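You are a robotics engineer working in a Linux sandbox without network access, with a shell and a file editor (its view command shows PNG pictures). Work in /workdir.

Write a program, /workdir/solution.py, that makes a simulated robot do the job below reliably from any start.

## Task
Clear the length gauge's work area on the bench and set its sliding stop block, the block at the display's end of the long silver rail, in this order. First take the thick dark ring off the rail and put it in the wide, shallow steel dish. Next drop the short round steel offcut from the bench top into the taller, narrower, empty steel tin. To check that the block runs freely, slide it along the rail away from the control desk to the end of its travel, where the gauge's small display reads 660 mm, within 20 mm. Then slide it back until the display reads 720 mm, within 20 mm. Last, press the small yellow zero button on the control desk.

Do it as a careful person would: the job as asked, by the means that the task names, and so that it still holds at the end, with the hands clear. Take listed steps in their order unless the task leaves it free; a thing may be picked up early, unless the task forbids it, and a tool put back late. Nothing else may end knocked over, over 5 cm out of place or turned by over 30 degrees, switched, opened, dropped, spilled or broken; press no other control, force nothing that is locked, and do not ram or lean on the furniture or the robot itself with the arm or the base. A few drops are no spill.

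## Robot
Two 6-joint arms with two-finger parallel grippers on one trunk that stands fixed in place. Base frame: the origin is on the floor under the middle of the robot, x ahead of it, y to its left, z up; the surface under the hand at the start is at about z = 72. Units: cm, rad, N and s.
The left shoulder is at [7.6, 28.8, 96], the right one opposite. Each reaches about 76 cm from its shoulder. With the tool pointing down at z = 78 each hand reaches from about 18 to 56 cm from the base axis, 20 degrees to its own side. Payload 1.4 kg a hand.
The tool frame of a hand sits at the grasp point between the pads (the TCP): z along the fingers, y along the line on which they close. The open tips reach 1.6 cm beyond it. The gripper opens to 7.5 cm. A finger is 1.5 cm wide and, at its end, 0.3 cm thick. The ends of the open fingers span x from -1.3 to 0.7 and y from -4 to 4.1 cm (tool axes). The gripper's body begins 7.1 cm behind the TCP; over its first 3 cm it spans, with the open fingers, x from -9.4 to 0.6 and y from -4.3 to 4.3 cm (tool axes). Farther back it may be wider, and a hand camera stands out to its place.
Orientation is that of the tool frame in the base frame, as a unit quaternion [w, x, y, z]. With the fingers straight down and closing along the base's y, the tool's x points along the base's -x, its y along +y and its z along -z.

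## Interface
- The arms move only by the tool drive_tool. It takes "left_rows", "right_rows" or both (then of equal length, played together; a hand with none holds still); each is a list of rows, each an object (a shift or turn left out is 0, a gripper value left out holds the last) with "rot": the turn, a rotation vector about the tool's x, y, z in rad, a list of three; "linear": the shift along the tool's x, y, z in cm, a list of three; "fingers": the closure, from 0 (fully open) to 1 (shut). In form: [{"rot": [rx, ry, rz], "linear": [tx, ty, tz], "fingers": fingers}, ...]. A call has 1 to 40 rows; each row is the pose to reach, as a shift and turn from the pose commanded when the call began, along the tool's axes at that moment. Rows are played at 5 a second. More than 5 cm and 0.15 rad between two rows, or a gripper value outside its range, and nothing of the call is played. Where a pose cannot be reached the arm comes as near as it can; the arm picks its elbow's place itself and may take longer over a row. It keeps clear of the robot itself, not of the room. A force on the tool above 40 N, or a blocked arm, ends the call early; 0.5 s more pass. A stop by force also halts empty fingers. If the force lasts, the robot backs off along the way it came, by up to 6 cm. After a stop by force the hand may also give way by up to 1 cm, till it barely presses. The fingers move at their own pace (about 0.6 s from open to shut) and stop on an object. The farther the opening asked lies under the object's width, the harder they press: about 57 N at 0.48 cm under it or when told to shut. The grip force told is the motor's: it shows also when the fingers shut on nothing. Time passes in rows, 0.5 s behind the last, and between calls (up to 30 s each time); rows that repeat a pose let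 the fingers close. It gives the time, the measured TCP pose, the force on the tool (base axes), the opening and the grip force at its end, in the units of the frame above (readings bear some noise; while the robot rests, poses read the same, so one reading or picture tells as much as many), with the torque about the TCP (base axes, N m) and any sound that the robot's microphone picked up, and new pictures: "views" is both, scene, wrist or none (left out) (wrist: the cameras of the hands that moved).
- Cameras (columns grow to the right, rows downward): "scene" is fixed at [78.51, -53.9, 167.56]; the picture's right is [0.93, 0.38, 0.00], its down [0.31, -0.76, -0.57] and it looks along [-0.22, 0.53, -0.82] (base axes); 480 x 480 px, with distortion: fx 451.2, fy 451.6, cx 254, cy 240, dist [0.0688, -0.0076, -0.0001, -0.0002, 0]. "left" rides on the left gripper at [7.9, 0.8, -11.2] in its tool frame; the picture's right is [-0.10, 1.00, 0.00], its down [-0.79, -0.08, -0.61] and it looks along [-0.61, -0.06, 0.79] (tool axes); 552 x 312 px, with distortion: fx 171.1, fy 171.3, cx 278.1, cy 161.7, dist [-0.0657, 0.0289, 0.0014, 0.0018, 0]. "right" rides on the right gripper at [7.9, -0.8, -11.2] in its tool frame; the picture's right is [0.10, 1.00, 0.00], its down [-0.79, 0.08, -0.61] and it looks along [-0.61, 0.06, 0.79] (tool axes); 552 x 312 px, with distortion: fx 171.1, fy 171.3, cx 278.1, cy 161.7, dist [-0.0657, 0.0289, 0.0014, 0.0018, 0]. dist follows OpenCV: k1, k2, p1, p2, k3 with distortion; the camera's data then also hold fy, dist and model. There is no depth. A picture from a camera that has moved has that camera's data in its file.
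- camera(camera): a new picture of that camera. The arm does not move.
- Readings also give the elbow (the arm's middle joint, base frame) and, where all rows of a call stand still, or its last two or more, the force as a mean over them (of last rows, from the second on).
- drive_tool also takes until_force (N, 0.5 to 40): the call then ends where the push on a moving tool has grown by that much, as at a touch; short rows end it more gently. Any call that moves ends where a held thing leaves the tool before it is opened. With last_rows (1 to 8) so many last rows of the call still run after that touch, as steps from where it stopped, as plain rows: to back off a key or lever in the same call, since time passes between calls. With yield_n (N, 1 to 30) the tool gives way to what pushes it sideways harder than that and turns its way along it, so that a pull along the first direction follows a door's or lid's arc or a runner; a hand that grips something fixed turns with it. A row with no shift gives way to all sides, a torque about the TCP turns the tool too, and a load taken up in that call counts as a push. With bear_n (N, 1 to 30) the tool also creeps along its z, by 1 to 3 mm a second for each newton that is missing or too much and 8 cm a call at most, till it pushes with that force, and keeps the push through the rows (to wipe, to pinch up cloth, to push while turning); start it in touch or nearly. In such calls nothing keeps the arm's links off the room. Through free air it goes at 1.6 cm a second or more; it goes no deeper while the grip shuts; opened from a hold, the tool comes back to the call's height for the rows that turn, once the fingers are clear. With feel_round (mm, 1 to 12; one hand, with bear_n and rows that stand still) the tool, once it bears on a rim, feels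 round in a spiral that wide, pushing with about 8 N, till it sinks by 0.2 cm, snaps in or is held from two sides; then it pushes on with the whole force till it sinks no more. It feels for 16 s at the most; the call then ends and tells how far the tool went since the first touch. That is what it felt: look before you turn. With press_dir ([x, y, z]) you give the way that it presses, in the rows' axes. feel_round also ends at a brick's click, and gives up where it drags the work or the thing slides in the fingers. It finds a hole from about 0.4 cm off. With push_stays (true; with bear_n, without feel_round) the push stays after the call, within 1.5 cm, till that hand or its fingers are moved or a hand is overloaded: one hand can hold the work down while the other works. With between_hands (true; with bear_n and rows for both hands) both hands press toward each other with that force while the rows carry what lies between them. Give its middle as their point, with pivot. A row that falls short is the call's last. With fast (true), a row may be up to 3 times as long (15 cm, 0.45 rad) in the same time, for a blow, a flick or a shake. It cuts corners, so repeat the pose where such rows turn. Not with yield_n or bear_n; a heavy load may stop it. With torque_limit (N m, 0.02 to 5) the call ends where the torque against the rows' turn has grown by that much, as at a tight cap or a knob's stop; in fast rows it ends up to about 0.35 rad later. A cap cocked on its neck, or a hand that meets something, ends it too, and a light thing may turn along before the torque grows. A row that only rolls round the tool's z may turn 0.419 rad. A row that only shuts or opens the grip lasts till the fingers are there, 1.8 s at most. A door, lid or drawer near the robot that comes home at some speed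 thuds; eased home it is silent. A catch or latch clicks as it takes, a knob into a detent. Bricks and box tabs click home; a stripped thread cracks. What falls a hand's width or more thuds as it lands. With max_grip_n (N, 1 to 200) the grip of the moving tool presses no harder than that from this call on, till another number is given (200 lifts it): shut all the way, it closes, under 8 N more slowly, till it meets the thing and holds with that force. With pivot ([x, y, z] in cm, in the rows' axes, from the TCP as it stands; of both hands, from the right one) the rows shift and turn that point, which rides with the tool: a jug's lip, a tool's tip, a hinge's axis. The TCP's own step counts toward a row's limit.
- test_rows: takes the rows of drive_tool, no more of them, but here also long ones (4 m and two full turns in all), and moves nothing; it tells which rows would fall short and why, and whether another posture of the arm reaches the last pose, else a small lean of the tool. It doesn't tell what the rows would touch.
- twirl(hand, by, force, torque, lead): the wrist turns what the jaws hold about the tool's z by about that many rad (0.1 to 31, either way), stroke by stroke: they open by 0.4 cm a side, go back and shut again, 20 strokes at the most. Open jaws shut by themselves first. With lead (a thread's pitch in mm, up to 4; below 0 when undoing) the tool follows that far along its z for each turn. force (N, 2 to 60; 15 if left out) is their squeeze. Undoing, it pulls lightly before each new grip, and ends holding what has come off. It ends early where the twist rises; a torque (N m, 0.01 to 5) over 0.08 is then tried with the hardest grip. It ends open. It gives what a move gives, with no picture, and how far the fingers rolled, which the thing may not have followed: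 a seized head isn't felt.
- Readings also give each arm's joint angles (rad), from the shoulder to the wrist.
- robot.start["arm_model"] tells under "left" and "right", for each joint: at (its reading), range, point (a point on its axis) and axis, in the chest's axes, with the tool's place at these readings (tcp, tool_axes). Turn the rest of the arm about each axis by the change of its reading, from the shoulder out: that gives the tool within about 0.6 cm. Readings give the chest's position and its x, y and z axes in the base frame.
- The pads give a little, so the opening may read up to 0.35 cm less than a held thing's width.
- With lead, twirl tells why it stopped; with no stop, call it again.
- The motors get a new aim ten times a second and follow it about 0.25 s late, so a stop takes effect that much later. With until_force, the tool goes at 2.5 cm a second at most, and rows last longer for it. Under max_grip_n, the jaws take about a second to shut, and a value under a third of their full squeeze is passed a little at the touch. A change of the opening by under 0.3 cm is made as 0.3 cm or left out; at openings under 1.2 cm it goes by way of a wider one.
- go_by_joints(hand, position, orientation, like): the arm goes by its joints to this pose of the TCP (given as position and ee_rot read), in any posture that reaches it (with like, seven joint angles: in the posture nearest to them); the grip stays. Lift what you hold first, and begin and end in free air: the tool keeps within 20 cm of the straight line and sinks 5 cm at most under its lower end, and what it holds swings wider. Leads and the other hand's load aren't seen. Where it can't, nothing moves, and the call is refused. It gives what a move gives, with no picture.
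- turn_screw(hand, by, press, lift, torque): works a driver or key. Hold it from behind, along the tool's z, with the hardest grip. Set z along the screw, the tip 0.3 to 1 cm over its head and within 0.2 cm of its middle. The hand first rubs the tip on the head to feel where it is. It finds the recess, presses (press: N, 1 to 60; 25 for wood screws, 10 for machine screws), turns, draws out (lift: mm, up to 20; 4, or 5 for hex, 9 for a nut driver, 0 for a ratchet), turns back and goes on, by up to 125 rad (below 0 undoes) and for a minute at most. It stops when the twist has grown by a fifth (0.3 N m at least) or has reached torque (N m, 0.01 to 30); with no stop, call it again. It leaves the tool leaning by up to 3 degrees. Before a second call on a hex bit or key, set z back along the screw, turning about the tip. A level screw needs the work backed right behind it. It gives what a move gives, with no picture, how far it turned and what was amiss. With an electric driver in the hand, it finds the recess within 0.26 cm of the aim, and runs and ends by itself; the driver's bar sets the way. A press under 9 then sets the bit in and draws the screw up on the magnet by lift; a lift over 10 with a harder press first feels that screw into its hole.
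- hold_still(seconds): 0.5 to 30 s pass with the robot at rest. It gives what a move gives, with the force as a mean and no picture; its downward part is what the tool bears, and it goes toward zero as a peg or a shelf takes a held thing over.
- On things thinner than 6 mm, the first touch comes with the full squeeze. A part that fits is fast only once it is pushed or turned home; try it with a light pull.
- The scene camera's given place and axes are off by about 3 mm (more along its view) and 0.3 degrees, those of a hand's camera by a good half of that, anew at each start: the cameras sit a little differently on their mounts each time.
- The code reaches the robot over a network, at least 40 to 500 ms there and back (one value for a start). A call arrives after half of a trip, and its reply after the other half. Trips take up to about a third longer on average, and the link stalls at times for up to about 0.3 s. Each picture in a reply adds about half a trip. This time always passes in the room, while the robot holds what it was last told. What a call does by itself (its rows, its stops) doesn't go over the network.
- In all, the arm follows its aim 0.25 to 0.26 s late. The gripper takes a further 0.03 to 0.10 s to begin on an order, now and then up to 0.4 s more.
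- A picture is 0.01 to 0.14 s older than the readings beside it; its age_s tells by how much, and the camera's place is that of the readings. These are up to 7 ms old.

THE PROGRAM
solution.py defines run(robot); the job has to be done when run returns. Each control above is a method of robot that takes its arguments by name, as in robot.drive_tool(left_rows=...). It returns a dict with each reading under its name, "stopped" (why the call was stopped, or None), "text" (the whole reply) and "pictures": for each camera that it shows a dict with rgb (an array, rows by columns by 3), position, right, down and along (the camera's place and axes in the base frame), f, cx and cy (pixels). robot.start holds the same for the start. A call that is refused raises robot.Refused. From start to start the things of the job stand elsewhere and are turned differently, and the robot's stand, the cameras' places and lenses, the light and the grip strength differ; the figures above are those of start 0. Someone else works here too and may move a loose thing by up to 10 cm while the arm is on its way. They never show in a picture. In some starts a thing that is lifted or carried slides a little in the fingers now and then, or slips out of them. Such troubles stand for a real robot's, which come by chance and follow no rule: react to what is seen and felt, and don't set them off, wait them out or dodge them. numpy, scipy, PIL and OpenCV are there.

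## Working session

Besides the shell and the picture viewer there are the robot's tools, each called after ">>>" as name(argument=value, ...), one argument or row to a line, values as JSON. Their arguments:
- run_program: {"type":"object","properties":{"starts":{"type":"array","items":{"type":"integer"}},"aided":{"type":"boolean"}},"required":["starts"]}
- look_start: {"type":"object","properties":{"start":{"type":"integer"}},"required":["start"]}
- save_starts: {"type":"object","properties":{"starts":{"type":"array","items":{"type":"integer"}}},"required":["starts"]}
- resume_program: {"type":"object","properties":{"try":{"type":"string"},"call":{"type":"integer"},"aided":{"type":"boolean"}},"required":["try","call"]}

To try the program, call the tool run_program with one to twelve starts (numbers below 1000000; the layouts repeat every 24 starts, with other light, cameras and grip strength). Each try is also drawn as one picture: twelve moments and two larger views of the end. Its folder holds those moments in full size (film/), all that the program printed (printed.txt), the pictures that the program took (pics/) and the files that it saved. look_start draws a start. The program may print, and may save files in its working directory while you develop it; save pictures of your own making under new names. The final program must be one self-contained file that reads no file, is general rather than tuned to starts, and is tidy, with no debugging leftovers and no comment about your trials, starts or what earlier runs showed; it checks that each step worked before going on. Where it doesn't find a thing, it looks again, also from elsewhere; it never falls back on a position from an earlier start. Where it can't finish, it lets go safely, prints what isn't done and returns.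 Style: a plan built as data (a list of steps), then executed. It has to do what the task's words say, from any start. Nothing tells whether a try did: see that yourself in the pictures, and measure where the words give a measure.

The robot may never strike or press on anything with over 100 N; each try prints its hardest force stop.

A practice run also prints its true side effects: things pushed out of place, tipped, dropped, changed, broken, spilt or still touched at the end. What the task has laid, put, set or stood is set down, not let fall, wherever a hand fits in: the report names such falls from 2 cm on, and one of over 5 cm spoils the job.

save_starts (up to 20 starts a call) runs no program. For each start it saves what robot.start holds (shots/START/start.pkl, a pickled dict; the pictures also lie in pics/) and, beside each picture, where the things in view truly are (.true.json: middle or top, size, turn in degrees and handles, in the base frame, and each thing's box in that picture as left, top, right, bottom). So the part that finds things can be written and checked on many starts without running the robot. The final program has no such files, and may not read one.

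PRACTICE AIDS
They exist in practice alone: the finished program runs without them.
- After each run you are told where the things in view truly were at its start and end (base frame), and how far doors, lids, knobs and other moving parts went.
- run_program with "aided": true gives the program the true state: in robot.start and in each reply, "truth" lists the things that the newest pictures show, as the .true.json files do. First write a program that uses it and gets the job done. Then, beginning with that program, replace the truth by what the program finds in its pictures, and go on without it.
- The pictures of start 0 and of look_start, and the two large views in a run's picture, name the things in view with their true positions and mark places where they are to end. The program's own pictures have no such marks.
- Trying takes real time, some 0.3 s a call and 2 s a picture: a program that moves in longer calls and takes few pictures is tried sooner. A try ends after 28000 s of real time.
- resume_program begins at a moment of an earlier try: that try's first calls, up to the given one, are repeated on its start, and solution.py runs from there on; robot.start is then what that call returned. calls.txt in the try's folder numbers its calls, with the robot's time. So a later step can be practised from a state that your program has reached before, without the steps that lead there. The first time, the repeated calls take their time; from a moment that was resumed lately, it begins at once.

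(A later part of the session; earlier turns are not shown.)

```bash
cd /workdir; cat src/p3_vision.py src/p4_arm.py
```

```text
# ---------------------------------------------------------------- outlines

# An edge point is a row (x, y, z, tangent x, y, z, polarity). Polarity is +1 where the inside of
# the outline is the brighter side, -1 where it is the darker one and 0 where it may be either.
EDGE_STEP = 0.2


def segment(a, b, polarity=0):
    a, b = np.array(a, float), np.array(b, float)
    n = max(2, int(length(b - a) / EDGE_STEP))
    share = (np.arange(n)[:, None] + 0.5) / n
    return np.c_[a + share * (b - a), np.tile((b - a) / length(b - a), (n, 1)), np.full(n, polarity)]


def rectangle(x0, x1, y0, y1, z, polarity=0):
    corners = [(x0, y0, z), (x1, y0, z), (x1, y1, z), (x0, y1, z)]
    return np.vstack([segment(corners[i - 1], corners[i], polarity) for i in range(4)])


def uprights(x0, x1, y0, y1, top, bottom):
    return np.vstack([segment((x, y, bottom), (x, y, top)) for x in (x0, x1) for y in (y0, y1)])


def rim(places, radius, height, angles, polarity=0):
    """Edge points on level circles round each of the places."""
    cos, sin = np.cos(angles), np.sin(angles)
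    x, y, z = np.moveaxis(np.asarray(places, float)[..., None, :], -1, 0)
    return vectors(x + radius * cos, y + radius * sin, z + height, -sin, cos, 0.0, polarity)


def circle(x, y, radius, z, polarity=0):
    return rim((x, y, z), radius, 0.0, np.arange(0, 2 * np.pi, EDGE_STEP / radius), polarity)


GAUGE_EDGES = np.vstack(
    [rectangle(*RAIL_BOX, 1), rectangle(*RAIL_BOX[:4], BENCH), rectangle(*DESK_BOX, 1),
     rectangle(*DESK_BOX[:4], BENCH), rectangle(*DISPLAY_BOX), rectangle(-8.49, -5.07, -2.84, 5.73, 75.04, 1),
     rectangle(1.28, 6.5, 19.8, 37.16, 78.33, -1), circle(*EMERGENCY_STOP[:2], 3.43, 78.24),
     circle(*EMERGENCY_STOP[:3], 81.5), circle(*ZERO_BUTTON)]
    + [circle(*button) for button in OTHER_BUTTONS]
    + [rectangle(*box[:4], 72.4, -1) for box in RACK_BOXES] + [rectangle(*box) for box in REST_BOXES])
BLOCK_EDGES = np.vstack([rectangle(*BLOCK_BOX), rectangle(*BLOCK_BOX[:4], RAIL), uprights(*BLOCK_BOX, RAIL)])


# Round things: their level edges (part, radius, height, polarity), then their wall's two ends.
ROUND_EDGES = {
    "ring": ([("all", 2.56, 2.4, 0), ("all", 1.14, 2.4, 0), ("near", 2.58, 0.0, -1)], (2.58, 0.0), (2.58, 2.4)),
    "offcut": ([("all", 1.02, 1.35, 1), ("near", 1.05, 0.0, -1)], (1.05, 0.0), (1.05, 1.3)),
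    "tin": ([("all", 4.62, 7.0, 1), ("near", 4.15, 7.0, -1), ("near", 3.95, 0.0, 0)], (3.95, 0.0), (4.4, 7.0)),
    "dish": ([("all", 7.5, 4.2, 0), ("far", 6.25, 1.5, 0)], (6.6, 1.5), (7.4, 4.0)),
    "block": ([("all", KNOB_RADIUS, 7.0, 0), ("near", KNOB_RADIUS, 5.8, -1)], (KNOB_RADIUS, 5.8), (KNOB_RADIUS, 7.0)),
}


def outline(name, places, eye, count=None):
    """Edge points (..., m, 7) of a thing standing at each of the places, with count of them to a full circle."""
    places = np.asarray(places, float)
    levels, low, high = ROUND_EDGES[name]
    step = 2 * np.pi * high[0] / count if count else EDGE_STEP
    to = eye[:2] - places[..., None, :2]
    bearing = np.arctan2(to[..., 1], to[..., 0])
    tangent = np.arccos(np.minimum(high[0] / length(to), 1.0))
    parts = []
    for part, radius, height, polarity in levels:
        middle, half = {"all": (0.0, np.pi), "near": (0.0, 0.85 * tangent), "far": (np.pi, 1.2)}[part]
        n = int((6.3 if part == "all" else 2.5) * radius / step)
        parts.append(rim(places, radius, height, bearing + middle + half * (2 * np.arange(n) + 1 - n) / n, polarity))
    n = max(1, int(0.7 * (high[1] - low[1]) / step))
    radius, height = (a + (b - a) * (np.arange(n) + 0.5) / n for a, b in zip(low, high))
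    for sign in (-1, 1):
        parts.append(rim(places, radius, height, bearing + sign * tangent))
        parts[-1][..., 3:6] = UP
    if name == "block":
        edges = BLOCK_EDGES[::max(1, int(step / EDGE_STEP))]
        edges = edges[~blocked(eye - places.reshape(-1, 3).mean(0) * [1, 1, 0], edges[:, :3], [BLOCK_BOX], [])]
        parts.append(edges + (places[..., :2] @ np.eye(2, 7))[..., None, :])
    return np.concatenate(parts, -2)


# ---------------------------------------------------------------- pictures


class View:
    """A picture with its camera's pose, and a measure of how well edges fit it."""

    def __init__(self, picture, from_base, robot_parts):
        self.rgb = picture["rgb"]
        self.focal = np.array([picture["f"], picture.get("fy", picture["f"])])
        self.centre = np.array([picture["cx"], picture["cy"]])
        self.dist = np.array(picture.get("dist", np.zeros(5)), float)
        axes = np.stack([picture["right"], picture["down"], picture["along"]], 1)
        self.pose = frame(axes, picture["position"])
        self.free = np.ones(self.rgb.shape[:2], np.uint8)
        for part in robot_parts:
            part = part[(part - self.eye) @ axes[:, 2] > 1.0]
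            if len(part) > 2:
                cv2.fillConvexPoly(self.free, cv2.convexHull(self.pixels(part).astype(np.int32)), 0)
        self.free = cv2.erode(self.free, np.ones((7, 7), np.uint8))
        self.pose = from_base @ self.pose

        image = cv2.GaussianBlur(np.log(self.rgb.astype(np.float32) / 255 + 0.25), (0, 0), 0.6)
        slope = cv2.Sobel(image, -1, 1, 0, scale=1 / 8) + 1j * cv2.Sobel(image, -1, 0, 1, scale=1 / 8)
        energy = (np.abs(slope) ** 2).mean(2)
        noise, grey = 0.012 ** 2 + 4 * np.quantile(energy, 0.25), slope.mean(2)

        def field(scale):
            either, brighter = (slope ** 2).mean(2) * scale, grey * np.abs(grey) * scale
            return np.dstack([either.real, either.imag, brighter.real, brighter.imag]).astype(np.float32)

        # The crests of the edges tell where an outline lies; their flanks too tell whether it is there.
        self.crests = field(self.free / (cv2.dilate(energy, np.ones((5, 5))) + noise))
        self.fields = {0.0: field(self.free / (energy + noise))}

    @property
    def eye(self):
        return self.pose[:3, 3]

    def project(self, local):
        flat = local[..., :2] / np.maximum(local[..., 2:], 1e-2)
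        x, y = flat[..., 0], flat[..., 1]
        r2 = np.minimum(x * x + y * y, 5.0)
        k1, k2, p1, p2, k3 = self.dist
        radial = 1 + r2 * (k1 + r2 * (k2 + r2 * k3)) + np.clip(2 * (p1 * y + p2 * x), -0.1, 0.1)
        return vectors(x * radial + p2 * r2, y * radial + p1 * r2) * self.focal + self.centre

    def pixels(self, points):
        return self.project((points - self.eye) @ self.pose[:3, :3])

    def on_level(self, pixels, z):
        """Where the pixels' rays meet the level z; rays that miss it are left out."""
        flat = cv2.undistortPoints(((pixels - self.centre) / self.focal)[:, None], np.eye(3), self.dist)[:, 0]
        rays = np.c_[flat, np.ones(len(flat))] @ self.pose[:3, :3].T
        rays = rays[rays[:, 2] * (z - self.eye[2]) > 1e-3]
        return self.eye + rays * (z - self.eye[2]) / rays[:, 2:]

    def shows(self, points, solids):
        """Whether each point is in the picture, and hidden by neither the robot nor a solid."""
        u, v = np.moveaxis(self.pixels(points), -1, 0)
        rows, columns = self.free.shape
        within = (u > 1) & (u < columns - 2) & (v > 1) & (v < rows - 2)
        free = self.free[np.where(within, v, 0).astype(int), np.where(within, u, 0).astype(int)] > 0
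        return within & free & ~blocked(self.eye, points, *solids)

    def probes(self, edges):
        """The edges' pixels, the field values that they call for, and their pixels per cm."""
        at = self.pixels(edges[..., :3])
        step = (self.pixels(edges[..., :3] + 0.01 * edges[..., 3:6]) - at) * 100
        stretch = length(step) + 1e-9
        normal, polarity = (step[..., 1] - 1j * step[..., 0]) / stretch, edges[..., 6]
        either = normal ** 2 * (polarity == 0)
        return at, vectors(either.real, either.imag, normal.real * polarity, normal.imag * polarity), stretch

    def match(self, pixels, wanted, blur):
        """About 1 for each of the (n, m) pixels that lies on an edge such as the wanted one, else about 0."""
        if blur not in self.fields:
            self.fields[blur] = cv2.GaussianBlur(self.crests, (0, 0), blur) * np.hypot(1, blur / 0.8).item()
        return dot(cv2.remap(self.fields[blur], pixels.astype(np.float32), None, cv2.INTER_LINEAR), wanted)

    def fit(self, edges, blur, solids=None):
        """How well each of a stack of outlines fits; hidden parts count half against it."""
        at, wanted, _ = self.probes(edges)
        seen = self.shows(edges[..., :3], solids) if solids else np.ones(at.shape[:2])
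        return (self.match(at, wanted, blur) * seen).sum(1) / (0.5 + 0.5 * seen).sum(1)

    def align(self, edges, pivot, spread, first_blur):
        """Correct the camera's pose so that the edges fit; gives the correction and the quality of the fit.

        The correction turns about the pivot; spread is its expected size (three turns, three shifts).
        """
        def corrections(x):
            axes = turn(x[:, :3] * spread[:3])
            return frame(axes, pivot - axes @ pivot + x[:, 3:] * spread[3:])

        def pixels(x):
            return self.project(apply(np.linalg.inv(corrections(x) @ self.pose), edges[:, :3]))

        random = np.random.default_rng(0)
        if len(edges) < 20:
            return np.eye(4), 0.0
        run = np.cumsum(np.minimum(self.probes(edges)[2] * EDGE_STEP, 4.0))
        edges = edges[np.unique(np.searchsorted(run, np.arange(0, run[-1], max(3.0, run[-1] / 400))))]
        wanted = self.probes(edges)[1]
        slopes = (pixels(0.01 * np.eye(6)) - pixels(np.zeros((1, 6)))).reshape(6, -1) * 100
        stiffness = slopes @ slopes.T / len(edges)
        best = np.zeros((1, 6))
        stages = [(first_blur, 100.0, 2500)] + [(max(0.7, first_blur * 0.68 ** i), first_blur * 0.62 ** (i - 1), 500)
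                                                for i in range(1, 9)]
        for blur, scatter, count in stages:
            noise = random.multivariate_normal(np.zeros(6), np.linalg.inv(np.eye(6) + stiffness / scatter ** 2), count)
            x = np.vstack([best, best[random.integers(len(best), size=count)] + noise])
            cost = 0.5 * dot(x, x) - self.match(pixels(x), wanted, blur).sum(1)
            best = x[np.argsort(cost)[:count // 30]]
        correction = corrections(best[:8].mean(0, keepdims=True))[0]
        self.pose = correction @ self.pose
        return correction, self.fit(edges[None], 0.0)[0]

    def places_on(self, level, height):
        """Places on a level for things of this height, dense enough to cover the picture."""
        grid = vectors(*np.meshgrid(*(np.arange(0, n, 1.7) for n in self.free.shape[::-1])))
        return self.on_level(grid.reshape(-1, 2), level + height) - height * UP

    def search(self, name, places, solids, doubted):
        """The best place for the thing near one of these, and how well it fits there. Doubted places count less."""
        corners = rim(places, KINDS[name].radius, KINDS[name].height * np.array([1, 0, 1, 0]), np.arange(4) * 1.6)
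        places = places[self.shows(corners[..., :3], solids).any(1)]
        if not len(places):
            return None, 0.0
        for count, hiding in ((18, None), (36, solids)):
            fits = [self.fit(outline(name, places[i:i + 1000], self.eye, count), 1.2, hiding)
                    for i in range(0, len(places), 1000)]
            places = places[np.argsort(-np.concatenate(fits))[:4000]]
        peaks = []
        while len(places) and len(peaks) < 25:
            peaks.append(places[0])
            places = places[length(places - places[0]) > 1.0]
        peaks = np.array(peaks)
        around = np.array([(x, y, 0.0) for x in ((0,) if name == "block" else (-1, 0, 1)) for y in (-1, 0, 1)])
        for reach, blur in ((0.4, 1.5), (0.25, 1.2), (0.15, 1.2), (0.1, 0.7), (0.05, 0.7)):
            trials = peaks[:, None] + reach * around
            fits = self.fit(outline(name, trials.reshape(-1, 3), self.eye, 48), blur, solids)
            peaks = trials[np.arange(len(peaks)), fits.reshape(len(peaks), -1).argmax(1)]
        fits = self.fit(outline(name, peaks, self.eye, 48), 0.0, solids)
        best = np.argmax(fits - sum(0.15 * (length(peaks - place) < 1.5) for place in doubted))
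        return peaks[best], fits[best]


def find_gauge(view):
    """The gauge's most likely pose in the frame that the view is given in, or None.

    Each red spot is tried as the emergency stop, with the gauge turned all ways round it.
    """
    colour = cv2.GaussianBlur(view.rgb.astype(np.float32), (0, 0), 2.0)
    colour /= np.median(colour, (0, 1))
    red = (colour[..., 0] - colour[..., 1:].max(2)) / (colour.sum(2) + 0.5) * view.free
    rows, columns = np.nonzero((red == cv2.dilate(red, np.ones((15, 15)))) & (red > 0.08))
    spots = view.on_level(np.c_[columns, rows][np.argsort(-red[rows, columns])].astype(float), 81.5) if len(rows) else []
    spots = [spot for spot in spots if spot[0] > 0 and length(spot[:2]) < 110][:8]
    if not spots:
        return None
    best = np.array([(x, y, a) for x, y, _ in spots for a in np.arange(0, 2 * np.pi, 0.015)])
    edges, random = GAUGE_EDGES[::10], np.random.default_rng(0)
    for blur, scatter in ((3.0, 0.0), (2.0, 0.6), (1.5, 0.3), (1.0, 0.15), (0.7, 0.08)):
        x = best if not scatter else np.repeat(best, 20, 0) + random.normal(size=(400, 3)) * scatter * [1, 1, 0.02]
        poses = frame(turn(x[:, 2:] * UP), x * [1, 1, 0]) @ frame(origin=[-EMERGENCY_STOP[0], -EMERGENCY_STOP[1], 0])
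        placed = np.concatenate([apply(poses, edges[:, :3]), edges[:, 3:6] @ np.swapaxes(poses[:, :3, :3], 1, 2),
                                 np.broadcast_to(edges[:, 6:], (len(x), len(edges), 1))], -1)
        fits = view.fit(placed, blur)
        best = x[np.argsort(-fits)[:20]]
    return poses[fits.argmax()]


# ---------------------------------------------------------------- moving an arm

JOINT_STIFFNESS = np.array([80.0, 80.0, 80.0, 20.0, 20.0, 20.0])  # N m per rad
# How far a joint's aim must lead it against friction, when it turns down and when it turns up.
USUAL_LEAD = np.radians([[-0.15, -1.0, -0.5, -0.35, -0.25, -0.25], [0.15, 0.7, 0.5, 0.35, 0.25, 0.25]])
LEAD_RANGE = np.radians([0.5, 1.2, 1.5, 1.2, 0.8, 0.8])
LONGEST_SPAN = 51.15
CLOSE_ENOUGH = 0.25

# A thing in the hand: its middle and its upright axis, in tool axes.
Held = namedtuple("Held", "name middle up")


class Arm:
    """One soft arm, steered joint by joint with its friction and its load allowed for."""

    def __init__(self, robot, hand):
        self.robot, self.hand, self.side = robot, hand, SIDES[hand]
        self.limits = np.delete(robot.start["arm_model"][hand]["range"], 2, 0)
        self.leads = USUAL_LEAD.copy()
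        self.lead = np.zeros(6)
        self.error = np.eye(4)  # the true tool pose is the one read, times this
        self.held = None
        self.heard = ""
        self.read(robot.start)
        self.aim = self.joints

    def read(self, reply):
        self.joints = np.delete(reply[self.hand + "_joint angles"], 2)
        self.opening = reply[self.hand + "_grip_width"]
        self.heard += str(reply.get("heard") or "")

    @property
    def pose(self):
        return chain(self.side, self.joints)[0]

    @property
    def rest(self):
        """The joint angles at which the arm is clear of the bench, of the other arm and of the scene camera."""
        axes = tool_axes(1.05 * self.side, 1.45, 0.0)
        return joints_for(self.side, frame(axes, arm_base(self.side) - 27.0 * axes[:, 0] + 3.0 * UP))[0]

    @property
    def load(self):
        return (KINDS[self.held.name].weight if self.held else 0.0) * UP

    @property
    def resting(self):
        return np.abs(self.joints - self.rest).max() < 0.1

    def reaches(self, poses):
        """Whether the arm reaches each of the poses, and its span there."""
        q, span = joints_for(self.side, poses)
        within = (q > self.limits[:, 0] + 0.08) & (q < self.limits[:, 1] - 0.08)
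        return within.all(-1) & (span < LONGEST_SPAN), span

    def parts(self, whole):
        """Point clouds (base frame) of what hides things from its own camera, or of the whole arm."""
        pose, joints = chain(self.side, self.joints)
        parts = hand_parts(self.side, self.opening)[:5 if whole else 4]
        if self.held:
            parts.append(ball(self.held.middle, 1.15 * KINDS[self.held.name].radius))
        parts = [apply(pose, part) for part in parts]
        joints = np.vstack([joints, apply(pose, [[-TOOL_ACROSS, 0.0, -22.0]])])
        links = [np.vstack([ball(a, r), ball(b, r)]) for a, b, r in zip(joints, joints[1:], (4.5, 4.5, 7.0))]
        return parts + links if whole else parts

    def give(self, q, force):
        """How far the joints give when the tool exerts this force (N, base axes)."""
        tcps = chain(self.side, q + 1e-4 * np.eye(7, 6))[0][:, :3, 3]
        return 100 * (tcps[:6] - tcps[6]) @ force / JOINT_STIFFNESS

    def jump(self, q):
        """Go by the joints through free air. This also sets the commanded pose afresh."""
        pose = chain(self.side, q)[0]
        self.read(self.robot.go_by_joints(
            hand=self.hand, position=pose[:3, 3].tolist(), like=np.insert(q, 2, 0.0).tolist(),
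            orientation=np.roll(Rotation.from_matrix(pose[:3, :3]).as_quat(), 1).tolist()))
        self.aim, self.lead = q, np.zeros(6)

    def take_up(self):
        """Make the commanded pose known again after a move that ended short of it."""
        aim = joints_for(self.side, shifted(self.pose, 0.5 * UP))[0] + self.give(self.joints, self.load)
        try:
            self.jump(aim)
        except self.robot.Refused:
            self.aim = self.joints + self.give(self.joints, self.load)

    def drive(self, aims, closure=None):
        steps = np.linalg.inv(chain(self.side, self.aim)[0]) @ chain(self.side, np.array(aims))[0]
        rows = [{"linear": step[:3, 3].tolist(), "rot": Rotation.from_matrix(step[:3, :3]).as_rotvec().tolist()}
                for step in steps]
        if closure is not None:
            rows = [dict(row, fingers=closure) for row in rows]
        reply = self.robot.drive_tool(**{self.hand + "_rows": rows})
        self.read(reply)
        self.aim = aims[-1]
        lost = self.held and abs(self.opening - 2 * KINDS[self.held.name].radius) > 0.8
        if lost:
            self.held = None
        if reply["stopped"] or "out of reach" in reply["text"]:
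            self.take_up()
        if lost or reply["stopped"]:
            raise Interrupted("the thing slipped out of the hand" if lost else reply["stopped"])

    def sweep(self, corners):
        """Lead the aim through these pairs of joint angles and pace (cm a row), in as few calls as may be."""
        aims = [self.aim]
        for end, pace in corners:
            poses = chain(self.side, np.linspace(aims[-1], end, 9))[0]
            rows = 8 * max(length(np.diff(poses[:, :3, 3], axis=0)).max() / pace,
                           angle_between(poses[1:], poses[:-1]).max() / 0.125)
            aims += list(np.linspace(aims[-1], end, int(rows) + 2)[1:])
        aims = aims[1:] + aims[-1:]
        while aims:
            turns = angle_between(chain(self.side, np.array(aims[:40]))[0], chain(self.side, self.aim)[0])
            count = np.sum(np.maximum.accumulate(turns) < 2.6)
            self.drive(aims[:count])
            aims = aims[count:]

    def go(self, legs, settle=0, learn=True, force=None):
        """Move straight in joint space through pairs of joint angles and pace, then correct up to settle times.

        The tool exerts the force; without one, it bears its load.
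        """
        force = self.load if force is None else force
        for _ in range(settle + 1):
            corners, start = [], self.joints
            for goal, pace in legs:
                way, turning = (goal > start).astype(int), np.abs(goal - start) > 0.002
                self.lead = np.where(turning, self.leads[way, range(6)], self.lead)
                corners += [(q + self.lead + self.give(q, force), pace) for q in (start, goal)]
                start = goal
            self.sweep(corners)
            if learn:
                self.leads[way, range(6)] += turning * (goal - self.joints)
                self.leads = np.clip(self.leads, USUAL_LEAD - LEAD_RANGE, USUAL_LEAD + LEAD_RANGE)
            if length((self.pose - chain(self.side, goal)[0])[:3, 3]) < CLOSE_ENOUGH:
                break
            legs = legs[-1:]

    def grip(self, opening):
        self.drive([self.aim] * 4, float(np.clip(1 - opening / FULL_OPENING, 0, 1)))
```

```bash
cd /workdir; cat src/p5_cell.py
```

```text
# ---------------------------------------------------------------- knowing where things are

SCENE_SPREAD = np.array([0.005] * 3 + [0.35] * 3)
HAND_SPREAD = np.array([0.045] * 3 + [0.6, 0.6, 0.8])
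Choice = namedtuple("Choice", "cost poses opening")


class Cell:
    """The robot, and what it knows of the gauge and of the things on the bench."""

    def __init__(self, robot):
        self.robot = robot
        self.arms = [Arm(robot, hand) for hand in SIDES]
        self.gauge = None  # from the gauge's frame to the base frame
        self.places = {}  # where the foot of each thing was last seen
        self.mistaken = []  # names and places of things that a closer look did not confirm

    def pose_of(self, arm):
        return np.linalg.inv(self.gauge) @ arm.pose @ arm.error

    def base_of(self, arm):
        return apply(np.linalg.inv(self.gauge), [arm_base(arm.side)])[0]

    def solids(self, *without):
        """Boxes and posts of the gauge and of the things, without the named things."""
        boxes, posts = list(BOXES), list(POSTS)
        for name, (x, y, z) in self.places.items():
            if name not in without:
                posts.append((x, y, KINDS[name].radius, z + KINDS[name].height))
                if name == "block":
                    boxes.append(tuple(np.add(BLOCK_BOX, (0, 0, y, y, 0))))
        return boxes, posts

    def visible_edges(self, view):
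        sets = [(GAUGE_EDGES, None)] + [(outline(name, place, view.eye), name) for name, place in self.places.items()]
        return np.vstack([edges[view.shows(edges[:, :3], self.solids(name))] for edges, name in sets])

    def picture(self, camera):
        return self.robot.camera(camera=camera)["pictures"][camera]

    def scene_view(self):
        parts = [part for arm in self.arms for part in arm.parts(whole=True)]
        view = View(self.picture("scene"), np.linalg.inv(self.gauge), parts)
        view.align(self.visible_edges(view), view.eye, SCENE_SPREAD, 2.5)
        return view

    def hand_view(self, arm, close=False):
        """A picture from the hand, from which its true pose is learnt; close trusts what was learnt last."""
        if not close:
            arm.error = np.eye(4)
        view = View(self.picture(arm.hand), self.pose_of(arm) @ np.linalg.inv(arm.pose), arm.parts(whole=False))
        self.correct(arm, view, close)
        return view

    def correct(self, arm, view, close):
        pose = self.pose_of(arm)
        correction, view.quality = view.align(self.visible_edges(view), pose[:3, 3],
                                              HAND_SPREAD * (0.35 if close else 1.0), 3.0 if close else 5.0)
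        arm.error = np.linalg.inv(arm.pose) @ self.gauge @ correction @ pose

    def possible_places(self, view, name, vessel, within):
        """The places in a picture where the thing could stand: in the vessel, else on the bench or on the rail."""
        def on(level, middle, radius):
            places = view.places_on(level, kind.height)
            return places[length((places - middle)[:, :2]) < radius] if radius else places

        kind, found = KINDS[name], []
        if name == "block":
            return vectors(0.0, np.arange(TRAVEL_END - 1, 1, 0.1), RAIL)
        if vessel:
            return on(VESSELS[vessel].floor, self.places[vessel], VESSELS[vessel].inner_radius - kind.radius + 0.5)
        boxes, posts = self.solids(name, "ring", "offcut")
        for level in (BENCH, RAIL) if name == "ring" else (BENCH,):
            places = on(level, self.places.get(name), within)
            places = places[inside(places, BENCH_AREA if level == BENCH else RAIL_BOX)]
            room = distance(places + 0.1 * UP, [box for box in boxes if box[-1] > level], posts, horizon=kind.radius)
            found.append(places[room > 0.8 * kind.radius])
        places = np.vstack(found)
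        return places[np.min([length((places - self.base_of(arm))[:, :2]) for arm in self.arms], 0) < 75]

    def find(self, view, name, vessel=None, within=None):
        """Look for a thing in a picture, within so many cm of its last place; note its place if it is seen."""
        sure = KINDS[name].sure * (0.7 if vessel else 1.0)
        place, fit = view.search(name, self.possible_places(view, name, vessel, within), self.solids(name, vessel),
                                 [place for other, place in self.mistaken if other == name and not within])
        if fit >= sure:
            self.places[name] = place
        return fit >= sure

    def follow(self, view, name):
        """Look for a thing where it was, then as far off as it may have been moved."""
        return self.find(view, name, within=1.0) or self.find(view, name, within=13.0)

    def refresh(self):
        """Bring the places of the known things that the scene camera sees up to date; gives their names."""
        view = self.scene_view()
        return [name for name, place in list(self.places.items())
                if view.shows(outline(name, place, view.eye, 18)[:, :3], self.solids(name)).mean() > 0.7
                and self.follow(view, name)]

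    def sight(self, arm, name, close=False):
        """Look at a thing from the hand, to learn where it is from there. Tells whether it is seen."""
        view = self.hand_view(arm, close)
        before = self.places.get(name)
        if before is None or not self.follow(view, name):
            return name in ("block", "button") and view.quality > 0.5
        if length(self.places[name] - before) > 0.4:
            self.correct(arm, view, close=True)
            self.find(view, name, within=1.5)
        return True

    def lookouts(self):
        """Take each hand in turn to places high over the bench; yields the arm at each."""
        for arm in self.arms:
            for azimuth, reach in ((0.0, 30.0), (-0.7, 32.0), (-0.5, 48.0), (0.0, 48.0), (0.6, 36.0)):
                axes = tool_axes(azimuth * arm.side, np.radians(80.0), 0.0)
                out = vectors(np.cos(azimuth * arm.side), np.sin(azimuth * arm.side), 0.0)
                self.clear_for(arm)
                self.rise(arm)
                arm.go([(joints_for(arm.side, frame(axes, arm_base(arm.side) + reach * out - 3.0 * UP))[0], 3.0)])
                yield arm

    def find_gauge(self):
        """Find the gauge in the scene camera's picture, else from the hands."""
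        for arm in itertools.chain([None], self.lookouts()):
            parts = arm.parts(whole=False) if arm else [part for a in self.arms for part in a.parts(whole=True)]
            view = View(self.picture(arm.hand if arm else "scene"), np.eye(4), parts)
            gauge = find_gauge(view)
            if gauge is not None:
                view.pose = np.linalg.inv(gauge) @ view.pose
                spread = HAND_SPREAD if arm else SCENE_SPREAD
                if view.align(self.visible_edges(view), view.eye, spread, 3.0)[1] > 0.45:
                    self.gauge = gauge
                    return
        raise Failed("the gauge was not found")

    def seek(self, *names):
        """Look for things all over the bench: in the scene picture, and failing that from the hands."""
        self.clear_for(next((arm for arm in self.arms if arm.held), None))
        for arm in itertools.chain([None], self.lookouts()):
            view = self.hand_view(arm) if arm else self.scene_view()
            names = [name for name in names if not self.find(view, name)]
            if not names:
                return
        raise Failed(f"the {names[0]} was not found")

    def locate(self, *names):
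        """Make sure of the places of these things."""
        seen = self.refresh() if all(name in self.places for name in names) else []
        if not set(names) <= set(seen):
            self.seek(*(name for name in names if name not in seen))

    # ------------------------------------------------------------ choosing poses and ways

    def as_read(self, arm, poses):
        return self.gauge @ poses @ np.linalg.inv(arm.error)

    def clearance(self, arm, poses, opening, held=None, touch=(), into=None):
        """The room round the fingers, and round the rest of the hand, at each pose.

        The fingers may touch the bench and the boxes or things in touch, and may enter the vessel into.
        """
        parts = hand_parts(arm.side, opening)
        load = [ball(held.middle, KINDS[held.name].radius)] if held else []
        fingers, rest = apply(poses, np.vstack(parts[:2] + load)), apply(poses, np.vstack(parts[2:]))
        boxes, posts = self.solids(into, *touch)
        hoops = [(*self.places[into][:2], VESSELS[into].inner_radius, KINDS[into].radius,
                  BENCH + KINDS[into].height)] if into else []
        near = distance(fingers, [box for box in boxes if box not in touch] + WALL_BOXES, posts, hoops)
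        boxes, posts = self.solids(into)
        far = np.minimum(distance(rest, boxes + WALL_BOXES, posts, hoops), rest[..., 2] - BENCH)
        far = np.minimum(far, distance(apply(self.gauge, rest), *ROBOT_BODY))
        return near.min(-1), far.min(-1)

    def stances(self, arm, targets, pitches, yaws=(0,), rolls=(0,)):
        """All pairs of a target and tool axes with these angles (degrees), and a small cost for the awkward ones."""
        index, pitch, yaw, roll = (a.ravel() for a in np.meshgrid(range(len(targets)), pitches, yaws, rolls))
        targets = np.asarray(targets, float)[index]
        to = targets - self.base_of(arm)
        axes = tool_axes(np.arctan2(to[:, 1], to[:, 0]) + np.radians(yaw), np.radians(pitch), np.radians(roll))
        return targets, axes, 0.0004 * yaw ** 2 + 0.002 * np.abs(roll)

    def choose(self, arm, poses, cost, opening, steady, **allowed):
        """The cheapest row of poses (n, k, 4, 4) that the arm reaches with room to spare, or None.

        With steady, a turn from the hand's present orientation costs too.
        """
        reached, span = arm.reaches(self.as_read(arm, poses))
        cost = cost + 2.0 * np.maximum(span.max(1) - 50.0, 0) ** 2
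        if steady:
            cost = cost + 1.5 * angle_between(poses[:, 0], self.pose_of(arm))
        order = np.flatnonzero(reached.all(1) & np.isfinite(cost))
        order, best = order[np.argsort(cost[order])[:900]], None
        while len(order):
            batch, order = order[:60], order[60:]
            near, far = (room.min(1) for room in self.clearance(arm, poses[batch], opening, **allowed))
            total = cost[batch] + 4.0 * np.maximum(1.3 - near, 0) ** 2 + 1.2 * np.maximum(2.8 - far, 0) ** 2
            total[(near < -0.1) | (far < 0.2)] = np.inf
            if total.min() < (best.cost if best else np.inf):
                best = Choice(total.min(), poses[batch[total.argmin()]], opening)
                order = order[cost[order] < best.cost]
        return best

    def move(self, arm, *poses, pace=1.2, **how):
        arm.go([(joints_for(arm.side, self.as_read(arm, pose))[0], pace) for pose in poses], **how)

    def travel(self, arm, goal):
        """Take the hand to these joint angles over whatever is in the way, and no higher than it needs to."""
        def raised(q, level):
            pose = chain(arm.side, q)[0]
            lift, back = max(level - pose[2, 3], 0.0), (arm_base(arm.side) - pose[:3, 3]) * [1, 1, 0]
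            lifted = [shifted(pose, lift * (UP + share * back / length(back))) for share in (0.0, 0.25, 0.6)]
            return joints_for(arm.side, next((p for p in lifted if joints_for(arm.side, p)[1] < 50.8), lifted[-1]))[0]

        def room(start, end):
            poses = np.linalg.inv(self.gauge) @ chain(arm.side, np.linspace(start, end, 25))[0] @ arm.error
            return min(3.5, poses[:, 2, 3].min() - 5.0 - BENCH,
                       *(r.min() for r in self.clearance(arm, poses, arm.opening, held=arm.held)))

        ways = [(raised(arm.joints, level), raised(goal, level)) for level in np.arange(78.0, 102.0, 2.0)]
        start, end = max(ways, key=lambda way: room(*way))
        legs = [(arm.joints, start, 1.8), (start, end, 3.0), (end, goal, 1.5)]
        legs = [(to, pace) for at, to, pace in legs if np.abs(to - at).max() > 0.002]
        if legs:
            arm.go(legs)

    def rise(self, arm):
        """Take the hand up to a height at which nothing is in its way."""
        pose = arm.pose
        if pose[2, 3] < 91.0:
            back = (arm_base(arm.side) - pose[:3, 3]) * [1, 1, 0]
            pose = shifted(pose, (93.0 - pose[2, 3]) * UP + back * max(0.0, 1 - 66.0 / length(back)))
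            arm.go([(joints_for(arm.side, pose)[0], 2.0)])

    def clear_for(self, arm):
        """Put all arms but this one to rest."""
        for other in self.arms:
            if other is arm or other.resting:
                continue
            if self.gauge is None:
                other.jump(other.rest)
            else:
                self.travel(other, other.rest)

    def approach(self, arm, name, plan, high, low):
        """Bring the hand to low cm over the first pose that plan(steady) chooses for the named thing.

        It looks from high cm over it, plans anew and looks again from low. Gives the choice, fitted
        to the last look, or None if the thing is not seen there or is out of reach.
        """
        self.clear_for(arm)
        looked = False
        for _ in range(6):
            choice = plan(looked)
            if choice is None:
                return None
            if not arm.held and abs(arm.opening - choice.opening) > 0.3:
                arm.grip(choice.opening)
            hover, here = shifted(choice.poses[0], high * UP), self.pose_of(arm)
            if not looked or length((hover - here)[:3, 3]) > 3.5 or angle_between(hover, here) > 0.3:
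                self.travel(arm, joints_for(arm.side, self.as_read(arm, hover))[0])
                self.refresh()
                looked = self.sight(arm, name)
                if not looked and name in KINDS:
                    self.mistaken.append((name, self.places[name]))
                    self.seek(name)
                if not looked:
                    return None
                continue
            before = self.places.get(name, np.zeros(3))
            self.move(arm, hover, shifted(choice.poses[0], low * UP), settle=1)
            seen = self.sight(arm, name, close=True)
            moved = self.places.get(name, np.zeros(3)) - before
            if seen and length(moved) < 1.0:
                poses = shifted(choice.poses, moved)
                if length((shifted(poses[0], low * UP) - self.pose_of(arm))[:2, 3]) > CLOSE_ENOUGH:
                    self.move(arm, shifted(poses[0], low * UP), settle=1)
                return choice._replace(poses=poses)
            self.move(arm, hover)
            looked = False
        return None
```

```bash
cd /workdir; cat src/p6_steps.py src/dev.py
```

```text
# ---------------------------------------------------------------- taking and stowing things

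RELAY_COST = 8.0  # of setting a thing down and taking it up anew


def cheapest(choices):
    return min((choice for choice in choices if choice), key=lambda choice: choice.cost, default=None)


def handiest(cell, name, plan):
    """The arm for which plan(arm) costs least."""
    choices = [(choice.cost, arm.side, arm) for arm in cell.arms for choice in [plan(arm)] if choice]
    if not choices:
        raise Failed(f"the {name} is out of reach")
    return min(choices)[2]


def plan_grasp(cell, arm, name, steady):
    """A grasp across the upright thing, as steep as the reach allows, with the fingertips just over its support."""
    kind, place = KINDS[name], cell.places[name]
    pitches = np.r_[24:50:2, 50:91:5]
    targets, axes, cost = cell.stances(arm, [place], pitches, range(-30, 31, 6), (0, -8, 8, -16, 16, -30, 30, -60, 60, -90, 90))
    slope, pitch = np.abs(axes[:, 2, 1]), np.degrees(np.arcsin(-axes[:, 2, 2]))
    cost = np.where(slope < 0.27, cost + 25 * slope ** 2 + 0.02 * np.abs(pitch - 72), np.inf)
    choices = []
    for slack in (1.2, 0.7):
        opening = min(2 * (kind.radius + slack), FULL_OPENING)
        fingers = np.vstack(hand_parts(arm.side, opening)[:2])
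        origins = targets - axes @ [0.0, 0.0, 0.8]
        origins[:, 2] = place[2] + 0.17 * kind.height - (axes[:, 2] @ fingers.T).min(1)
        poses = frame(axes, origins)
        support = [RAIL_BOX] if place[2] == RAIL else []
        choices.append(cell.choose(arm, np.stack([poses, shifted(poses, 7.0 * UP)], 1), cost + 1.2 - slack, opening,
                                   steady, touch=[name] + support))
    return cheapest(choices)


def held_at(cell, name, pose):
    """How the thing will sit in a hand that closes on it at this pose."""
    middle = apply(np.linalg.inv(pose), [cell.places[name] + KINDS[name].height / 2 * UP])[0]
    return Held(name, middle * [1, 0, 1], pose[2, :3])


def plan_set_down(cell, arm, held, spots, steady, into=None, spot_cost=lambda spots: 0.0):
    """A pose in which the held thing stands nearly level on one of the spots."""
    kind = KINDS[held.name]
    yaws, rolls = (range(-24, 25, 6), (0, -12, 12)) if into else ((0,), (0,))
    targets, axes, cost = cell.stances(arm, spots, range(30, 91, 4), yaws, rolls)
    tilt = np.arccos(np.clip(axes[:, 2] @ held.up, -1, 1))
    heights = kind.height / 2 * np.cos(tilt) + kind.radius * np.sin(tilt)
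    poses = frame(axes, targets + heights[:, None] * UP - axes @ held.middle)
    cost = np.where(tilt < 0.5, cost + 8 * tilt ** 2 + spot_cost(targets), np.inf)
    return cell.choose(arm, np.stack([poses, shifted(poses, 8.0 * UP)], 1), cost, 2 * kind.radius + 1.4, steady,
                       held=held, into=into, touch=[held.name])


def plan_stow(cell, arm, held, vessel, steady):
    """A pose to let go: on the floor of the dish, or with the fingertips inside the mouth of the tin."""
    middle = cell.places[vessel] * [1, 1, 0]
    if vessel == "dish":
        back = (cell.base_of(arm) - middle) * [1, 1, 0]
        spots = [middle + by * back / length(back) + VESSELS[vessel].floor * UP for by in (0.0, 1.0, 2.0)]
        return plan_set_down(cell, arm, held, spots, steady, vessel, lambda at: 0.3 * length((at - middle)[:, :2]))
    mouth = middle + (BENCH + KINDS[vessel].height) * UP
    targets, axes, cost = cell.stances(arm, [mouth], range(42, 91, 4), (0, -12, 12), (0, -30, 30))
    choices = []
    for depth, across in itertools.product((2.4, 1.6), (-0.3, -1.2)):
        origins = targets - axes @ [across, 0.0, -0.3]
        origins[:, 2] = mouth[2] - depth - axes[:, 2] @ held.middle
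        poses = frame(axes, origins)
        choices.append(cell.choose(arm, np.stack([poses, shifted(poses, 8.0 * UP)], 1), cost + 2.4 - depth,
                                   2 * KINDS[held.name].radius + 1.0, steady, held=held, into=vessel, touch=[held.name]))
    return cheapest(choices)


def plan_relay(cell, arm, target):
    """A pose that sets the held thing on a free spot of the bench, handy for the arm nearest to the target."""
    helper = min((cell.base_of(other) for other in cell.arms), key=lambda base: length(base - target))
    spots = vectors(*np.meshgrid(np.arange(-46, -7, 3.0), np.arange(-60, 40, 3.0)), BENCH).reshape(-1, 3)
    solids = cell.solids(arm.held.name)

    def spot_cost(at):
        crowding = np.maximum(10.0 - distance(at, *solids, horizon=10.0), 0)
        return 0.15 * crowding ** 2 + 0.1 * np.maximum(np.abs(length((at - helper)[:, :2]) - 38.0) - 8.0, 0)

    spots = spots[distance(spots, *solids, horizon=6.0) > 5.5]
    return plan_set_down(cell, arm, arm.held, spots, False, spot_cost=spot_cost)


def pick(cell, name, vessel):
    """Take the thing with the arm that best suits both the grasp and the vessel."""
    def both(arm):
        grasp = plan_grasp(cell, arm, name, False)
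        stowing = grasp and plan_stow(cell, arm, held_at(cell, name, grasp.poses[0]), vessel, False)
        return grasp and grasp._replace(cost=grasp.cost + min(stowing.cost if stowing else np.inf, RELAY_COST))

    arm = handiest(cell, name, both)
    choice = cell.approach(arm, name, lambda steady: plan_grasp(cell, arm, name, steady), 7.0, KINDS[name].height + 0.4)
    if choice is None:
        return
    pose = choice.poses[0]
    cell.move(arm, pose, pace=0.8, settle=1, learn=False)
    arm.grip(0.0)
    if abs(arm.opening - 2 * KINDS[name].radius) < 0.45:
        arm.held = held_at(cell, name, cell.pose_of(arm))
        del cell.places[name]
    else:
        arm.grip(choice.opening)
    cell.move(arm, choice.poses[1])


def let_go(cell, arm, choice, onto_support):
    """Lower the held thing, let its support take its weight if it has one, open and rise."""
    pose, held = choice.poses[0], arm.held
    cell.move(arm, shifted(pose, 0.8 * UP), pace=0.8)
    cell.move(arm, pose, pace=0.6, learn=False, force=np.zeros(3) if onto_support else None)
    arm.held = None
    cell.places[held.name] = apply(pose, [held.middle])[0] * [1, 1, 0] + BENCH * UP
    arm.grip(choice.opening)
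    cell.move(arm, choice.poses[1])


def set_aside(cell, arm, target):
    choice = plan_relay(cell, arm, target)
    if choice is None:
        raise Failed(f"there is no free spot for the {arm.held.name}")
    cell.travel(arm, joints_for(arm.side, cell.as_read(arm, choice.poses[1]))[0])
    cell.hand_view(arm)
    let_go(cell, arm, choice, True)


def put(cell, arm, vessel):
    """Put the held thing into the vessel, or on the bench if this grasp cannot; tells whether it went in."""
    held = arm.held
    direct = plan_stow(cell, arm, held, vessel, False)
    if direct is None or direct.cost > RELAY_COST:
        set_aside(cell, arm, cell.places[vessel])
        return False
    low = 4.2 if vessel == "dish" else 4.5
    choice = cell.approach(arm, vessel, lambda steady: plan_stow(cell, arm, held, vessel, steady), 8.0, low)
    if choice is None:
        return False
    let_go(cell, arm, choice, vessel == "dish")
    return True


def lies_in(cell, arm, name, vessel):
    """After letting go: whether the thing is seen in the vessel or, if that hides it, nowhere round it."""
    place = cell.places.pop(name)
    view = cell.hand_view(arm)
    cell.places[name] = place
    return cell.find(view, name, vessel) or not cell.find(view, name, within=20.0)


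def stow(cell, name, vessel):
    """Move a loose thing into a vessel, taking it up again whenever it is missed, lost or set aside."""
    for _ in range(16):
        try:
            arm = next((arm for arm in cell.arms if arm.held), None)
            if arm is None:
                cell.locate(vessel, name)
                pick(cell, name, vessel)
            elif put(cell, arm, vessel) and lies_in(cell, arm, name, vessel):
                cell.places.pop(name, None)
                return
        except Interrupted as reason:
            print(f"Trying the {name} again: {reason}")
    raise Failed(f"the {name} did not get into the {vessel}")


# ---------------------------------------------------------------- the block and the button

SLIDING_FORCE = 3.5  # N
HAND_PLAY = 0.3  # how far a pushing hand stays behind its reading


def plan_push(cell, arm, goal, steady):
    """Poses in which the edge of the shut fingers, lying flat, pushes the block's knob to y = goal."""
    start = cell.places["block"][1]
    way = np.sign(goal - start)
    middle = np.array([0.0, (start + goal) / 2, PUSH_LEVEL])
    _, axes, cost = cell.stances(arm, [middle], range(12, 51, 2), range(-18, 19, 6), (-90, -75, 75, 90))
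    straight = axes[:, 1, 0] * way > 0
    edge = np.where(straight[:, None], [FINGER_EDGE, 0.0, 0.3], [-1.9, 0.0, 0.3])
    along = np.einsum("nij,nj->ni", axes, np.where(straight[:, None], [0.0, 0.0, 1.0], [0.7, 0.0, 0.7]))
    normal = np.cross(UP, along)
    normal *= (way * np.sign(normal[:, 1]) / length(normal))[:, None]
    contact = -np.einsum("nij,nj->ni", axes, edge) - KNOB_RADIUS * normal + PUSH_LEVEL * UP
    stops = [(start - 1.3 * way, 0.0), (start - 1.3 * way, 6.0), (goal, 0.0), (goal, 6.0)]
    poses = np.stack([frame(axes, contact + [0.0, y, z]) for y, z in stops], 1)
    cost = np.where(normal[:, 1] * way > 0.75, cost + 5 * normal[:, 0] ** 2, np.inf)
    return cell.choose(arm, poses, cost, 0.0, steady, touch=["block"])


def push(cell, arm, choice, goal):
    """Come down beside the knob, push it along, harder while the hand falls short, and rise clear of it."""
    start, end = choice.poses[0], choice.poses[2]
    stroke = (end - start)[:3, 3]
    way = stroke / length(stroke)
    cell.move(arm, start, pace=0.8, settle=1)
    cell.move(arm, *(shifted(start, share * stroke) for share in (1 / 3, 2 / 3, 1)), pace=0.6, learn=False,
              force=SLIDING_FORCE * way)
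    for extra in (1.5, 3.0):
        if dot((end - cell.pose_of(arm))[:3, 3], way) > 0.6:
            cell.move(arm, end, pace=0.6, learn=False, force=(SLIDING_FORCE + extra) * way)
    cell.places["block"] = np.array([0.0, goal, RAIL])
    clear = shifted(end, -2.5 * way)
    cell.move(arm, clear, shifted(clear, 6.0 * UP))


def slide(cell, reading):
    """Push the block until the display shows this reading; at the end of its travel, push it onto its stop."""
    goal = TRAVEL_END + (reading - END_READING) / 10
    for attempt in range(7):
        try:
            cell.clear_for(None)
            cell.locate("block")
            off = goal - cell.places["block"][1]
            if abs(off) < 0.8 + 0.1 * attempt:
                return
            aim = goal + np.sign(off) * (HAND_PLAY + 1.1 * (reading == END_READING))
            arm = handiest(cell, "block", lambda arm: plan_push(cell, arm, aim, False))
            choice = cell.approach(arm, "block", lambda steady: plan_push(cell, arm, aim, steady), 6.0, 2.5)
            if choice:
                push(cell, arm, choice, goal)
        except Interrupted as reason:
            print(f"Trying the block again: {reason}")
    raise Failed(f"the block did not get to {reading:.0f} mm")


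def plan_press(cell, arm, steady):
    """A steep pose with the tips of the shut fingers on the middle of the zero button."""
    top = np.array([*ZERO_BUTTON[:2], ZERO_BUTTON[3]])
    targets, axes, cost = cell.stances(arm, [top], range(36, 77, 2), (0, -8, 8), (-90, -60, -30, 0, 30, 60, 90))
    poses = frame(axes, targets - axes @ [0.0, 0.0, TIP] + 0.6 * np.abs(axes[:, 2, :1]) * UP)
    cost = cost + 3.0 * (1 + axes[:, 2, 2]) + 1.5 * np.abs(axes[:, 2, 0])
    return cell.choose(arm, np.stack([poses, shifted(poses, 6.0 * UP)], 1), cost, 0.0, steady, touch=[DESK_BOX])


def press_zero(cell):
    """Press the zero button with a growing force until it has clicked and is home."""
    for _ in range(5):
        try:
            arm = handiest(cell, "button", lambda arm: plan_press(cell, arm, False))
            choice = cell.approach(arm, "button", lambda steady: plan_press(cell, arm, steady), 6.0, 1.5)
            if choice is None:
                continue
            arm.heard = ""
            for force in np.arange(1.0, 12.0, 2.0):
                home = "click" in arm.heard and force > 6.0
                cell.move(arm, shifted(choice.poses[0], -0.4 * UP), pace=0.6, learn=False, force=-force * UP)
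                if home:
                    break
            cell.move(arm, choice.poses[1])
            if "click" in arm.heard:
                return
        except Interrupted as reason:
            print(f"Trying the button again: {reason}")
    raise Failed("the button did not click")


# ---------------------------------------------------------------- the job


def begin(cell):
    for arm in cell.arms:
        arm.jump(arm.rest)
    cell.find_gauge()
    cell.seek(*KINDS)


def finish(cell):
    """Set down what a hand may still hold, and take both hands clear."""
    for arm in cell.arms:
        if arm.held:
            set_aside(cell, arm, cell.pose_of(arm)[:3, 3])
    cell.clear_for(None)


PLAN = [
    ("find the gauge and the things", begin, ()),
    ("put the ring in the dish", stow, ("ring", "dish")),
    ("drop the offcut into the tin", stow, ("offcut", "tin")),
    ("slide the block to the end of its travel, 660 mm", slide, (660.0,)),
    ("slide the block back to 720 mm", slide, (720.0,)),
    ("press the zero button", press_zero, ()),
]


def run(robot):
    cell = Cell(robot)
    for number, (title, action, arguments) in enumerate(PLAN):
        try:
            action(cell, *arguments)
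        except (Failed, Interrupted, robot.Refused) as reason:
            print(f"Stopped: {reason}. Not done: " + "; ".join(step[0] for step in PLAN[number:]))
            break
        print("Done: " + title)
    try:
        finish(cell)
    except (Failed, Interrupted, robot.Refused) as reason:
        print(f"The hands could not be taken clear: {reason}")


# ======== development hooks (not part of the final program)
import os, pickle, time, traceback
np.set_printoptions(precision=2, suppress=True, linewidth=190)
_NAMES = {'ring': 'thread ring gauge', 'offcut': 'steel offcut', 'tin': 'scrap tin', 'dish': 'steel parts dish'}
_out = ['']
_T = {}
def _p(*a):
    _out.append(' '.join(str(x) for x in a))
    if len(_out) % 10 == 0: open('log.txt', 'w').write('\n'.join(_out) + '\n')
class _Log:
    def __init__(s, robot): s.r = robot; s.start = robot.start; s.Refused = robot.Refused; s.n = 0; s.t = 0
    def __getattr__(s, n):
        def f(**k):
            o = getattr(s.r, n)(**k); s.n += 1; s.t = o.get('time_s', s.t)
            for t in o.get('truth', []): _T[t['name']] = t
            if o.get('stopped') or o.get('heard'): _p('  !', s.n, o.get('stopped'), o.get('heard'))
            if o.get('stopped') or 'short' in o['text']: _T['notes'] = _T.get('notes', '') + f' !{s.n}'
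            if 'short' in o['text']: _p('  !!', s.n, [l for l in o['text'].split('\n') if 'short' in l])
            return o
        return f
_cell = []
_views = []
def _keep(view):
    _views.append(view)
    if len(_views) > 1: _views[-2].fields = _views[-2].crests = None
def _wrap(obj, name, after):
    old = obj[name] if isinstance(obj, dict) else getattr(obj, name)
    def new(*a, **k):
        r = old(*a, **k); after(r, *a, **k); return r
    if isinstance(obj, dict): obj[name] = new
    else: setattr(obj, name, new)
_wrap(Cell, '__init__', lambda r, c, robot: _cell.append(c))
def _search(r, view, name, places, solids, doubted): view.found = getattr(view, 'found', []) + [(name, r[0], r[1])]
_wrap(View, 'search', _search)
def _hv(view, c, arm, close=False):
    view.tag = f'{c.robot.n}_{arm.hand}'; _keep(view); e = c.pose_of(arm); r = np.linalg.inv(c.gauge) @ arm.pose
    _p(' look', view.tag, 'close' if close else '', 'q%.2f' % view.quality, 'rot', np.degrees(Rotation.from_matrix(arm.error[:3, :3]).as_rotvec()).round(1), 't', (e - r)[:3, 3], 'at', e[:3, 3].round(1))
    view.edges = c.visible_edges(view); view.state = (dict(c.places), arm.hand, arm.joints, arm.opening, arm.error, arm.held and tuple(arm.held), c.gauge, close)
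_wrap(Cell, 'hand_view', _hv)
def _sv(view, c):
    view.tag = f'{c.robot.n}_scene'; _keep(view); view.edges = c.visible_edges(view); view.state = (dict(c.places), c.gauge)
_wrap(Cell, 'scene_view', _sv)
_wrap(Cell, 'picture', lambda r, c, cam: _pics.append((c.robot.n, cam, r, [(a.joints, a.opening) for a in c.arms])))
_pics = []
def _find(r, c, view, name, vessel=None, within=None):
    n, p, f = view.found[-1]
    if 'scene' in view.tag and _out[-1].startswith(' scene ' + view.tag): _out[-1] += f' | {name} {f:.2f} {None if p is None else p[:2].round(1)}'
    else: _p(' scene ' + view.tag if 'scene' in view.tag else '   find', name, '%.2f' % f, None if p is None else p.round(2))
_wrap(Cell, 'find', _find)
def _go(r, arm, legs, settle=0, learn=True, force=None):
    goal = legs[-1][0]
    g = chain(arm.side, goal)[0]; e = (arm.pose - g)[:3, 3]
    if length(e) > (0.35 if settle else 0.8) or not learn: _p('   go', arm.robot.n, arm.hand, g[:3, 3].round(1), 'err', e, 'dq', np.degrees(arm.joints - goal).round(1), 'settle' * bool(settle), 'touch' * (not learn))
_wrap(Arm, 'go', _go)
_wrap(Arm, 'grip', lambda r, arm, o: _p('   grip', arm.robot.n, arm.hand, '%.1f' % o, arm.opening))
def _ap(ch, c, arm, name, plan, high, low):
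    if ch is None: _p(' APPROACH', name, 'None'); return
    P = c.as_read(arm, ch.poses); q, sp = joints_for(arm.side, P); n, f = c.clearance(arm, ch.poses[:1], ch.opening, touch=[name, RAIL_BOX, DESK_BOX], into=name if name in VESSELS else None)
    _p(' APPROACH', name, arm.hand, 't%.0f' % c.robot.t, 'cost %.1f' % ch.cost, 'pitch %.0f' % np.degrees(np.arcsin(-ch.poses[0, 2, 2])), 'yaw/roll', np.degrees(q[0, 4:] - [np.pi / 2, 0]).round(), 'span %.1f' % sp.max(), 'room', n, f, 'open %.1f' % ch.opening)
_wrap(Cell, 'approach', _ap)
for _n in ('pick', 'put', 'set_aside', 'lies_in'):
    _wrap(globals(), _n, lambda r, *a, _n=_n: _p(_n.upper(), r, {k: (_T[v]['centre'], _T[v].get('tilt')) for k, v in _NAMES.items() if v in _T and k in ('ring', 'offcut')} or ''))
_run = run
def run(robot):
    global print
    real = print
    def print(*a):
        _p('##', 't%.0f' % r.t, *a)
        if not a[0].startswith('Done'): real(*a)
    t0 = time.process_time(); r = _Log(robot)
    try: _run(r)
    except Exception: print(traceback.format_exc())
    finally:
        print('calls', r.n, 'sim %.0f' % r.t, 'cpu %.0f' % (time.process_time() - t0), 'MB', __import__('resource').getrusage(0).ru_maxrss // 1024, _T.get('notes', ''))
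        open('log.txt', 'w').write('\n'.join(_out) + '\n')
        pickle.dump({'pics': _pics, 'views': [(v.tag, v.pose, v.state, getattr(v, 'found', [])) for v in _views]}, open('log.pkl', 'wb'))
        for v in _views:
            im = v.rgb[:, :, ::-1].copy(); im[v.free == 0, 0] = 130
            for u, w in v.pixels(v.edges[::2, :3]).round().astype(int):
                if 0 <= w < im.shape[0] and 0 <= u < im.shape[1]: im[w, u] = (0, 0, 255)
            for n, p, f in getattr(v, 'found', []):
                if p is not None:
                    for u, w in v.pixels(outline(n, p, v.eye, 36)[:, :3]).round().astype(int):
                        if 0 <= w < im.shape[0] and 0 <= u < im.shape[1]: im[w, u] = (0, 255, 0) if f >= KINDS[n].sure else (255, 0, 255)
            cv2.putText(im, v.tag + ' ' + ' '.join('%s%.2f' % (n[0], f) for n, p, f in getattr(v, 'found', [])), (2, im.shape[0] - 6), 0, .45, (0, 255, 255), 1)
            cv2.imwrite('v%03d_%s.jpg' % (int(v.tag.split('_')[0]), v.tag.split('_')[1]), im, [1, 92])
        print = real
```

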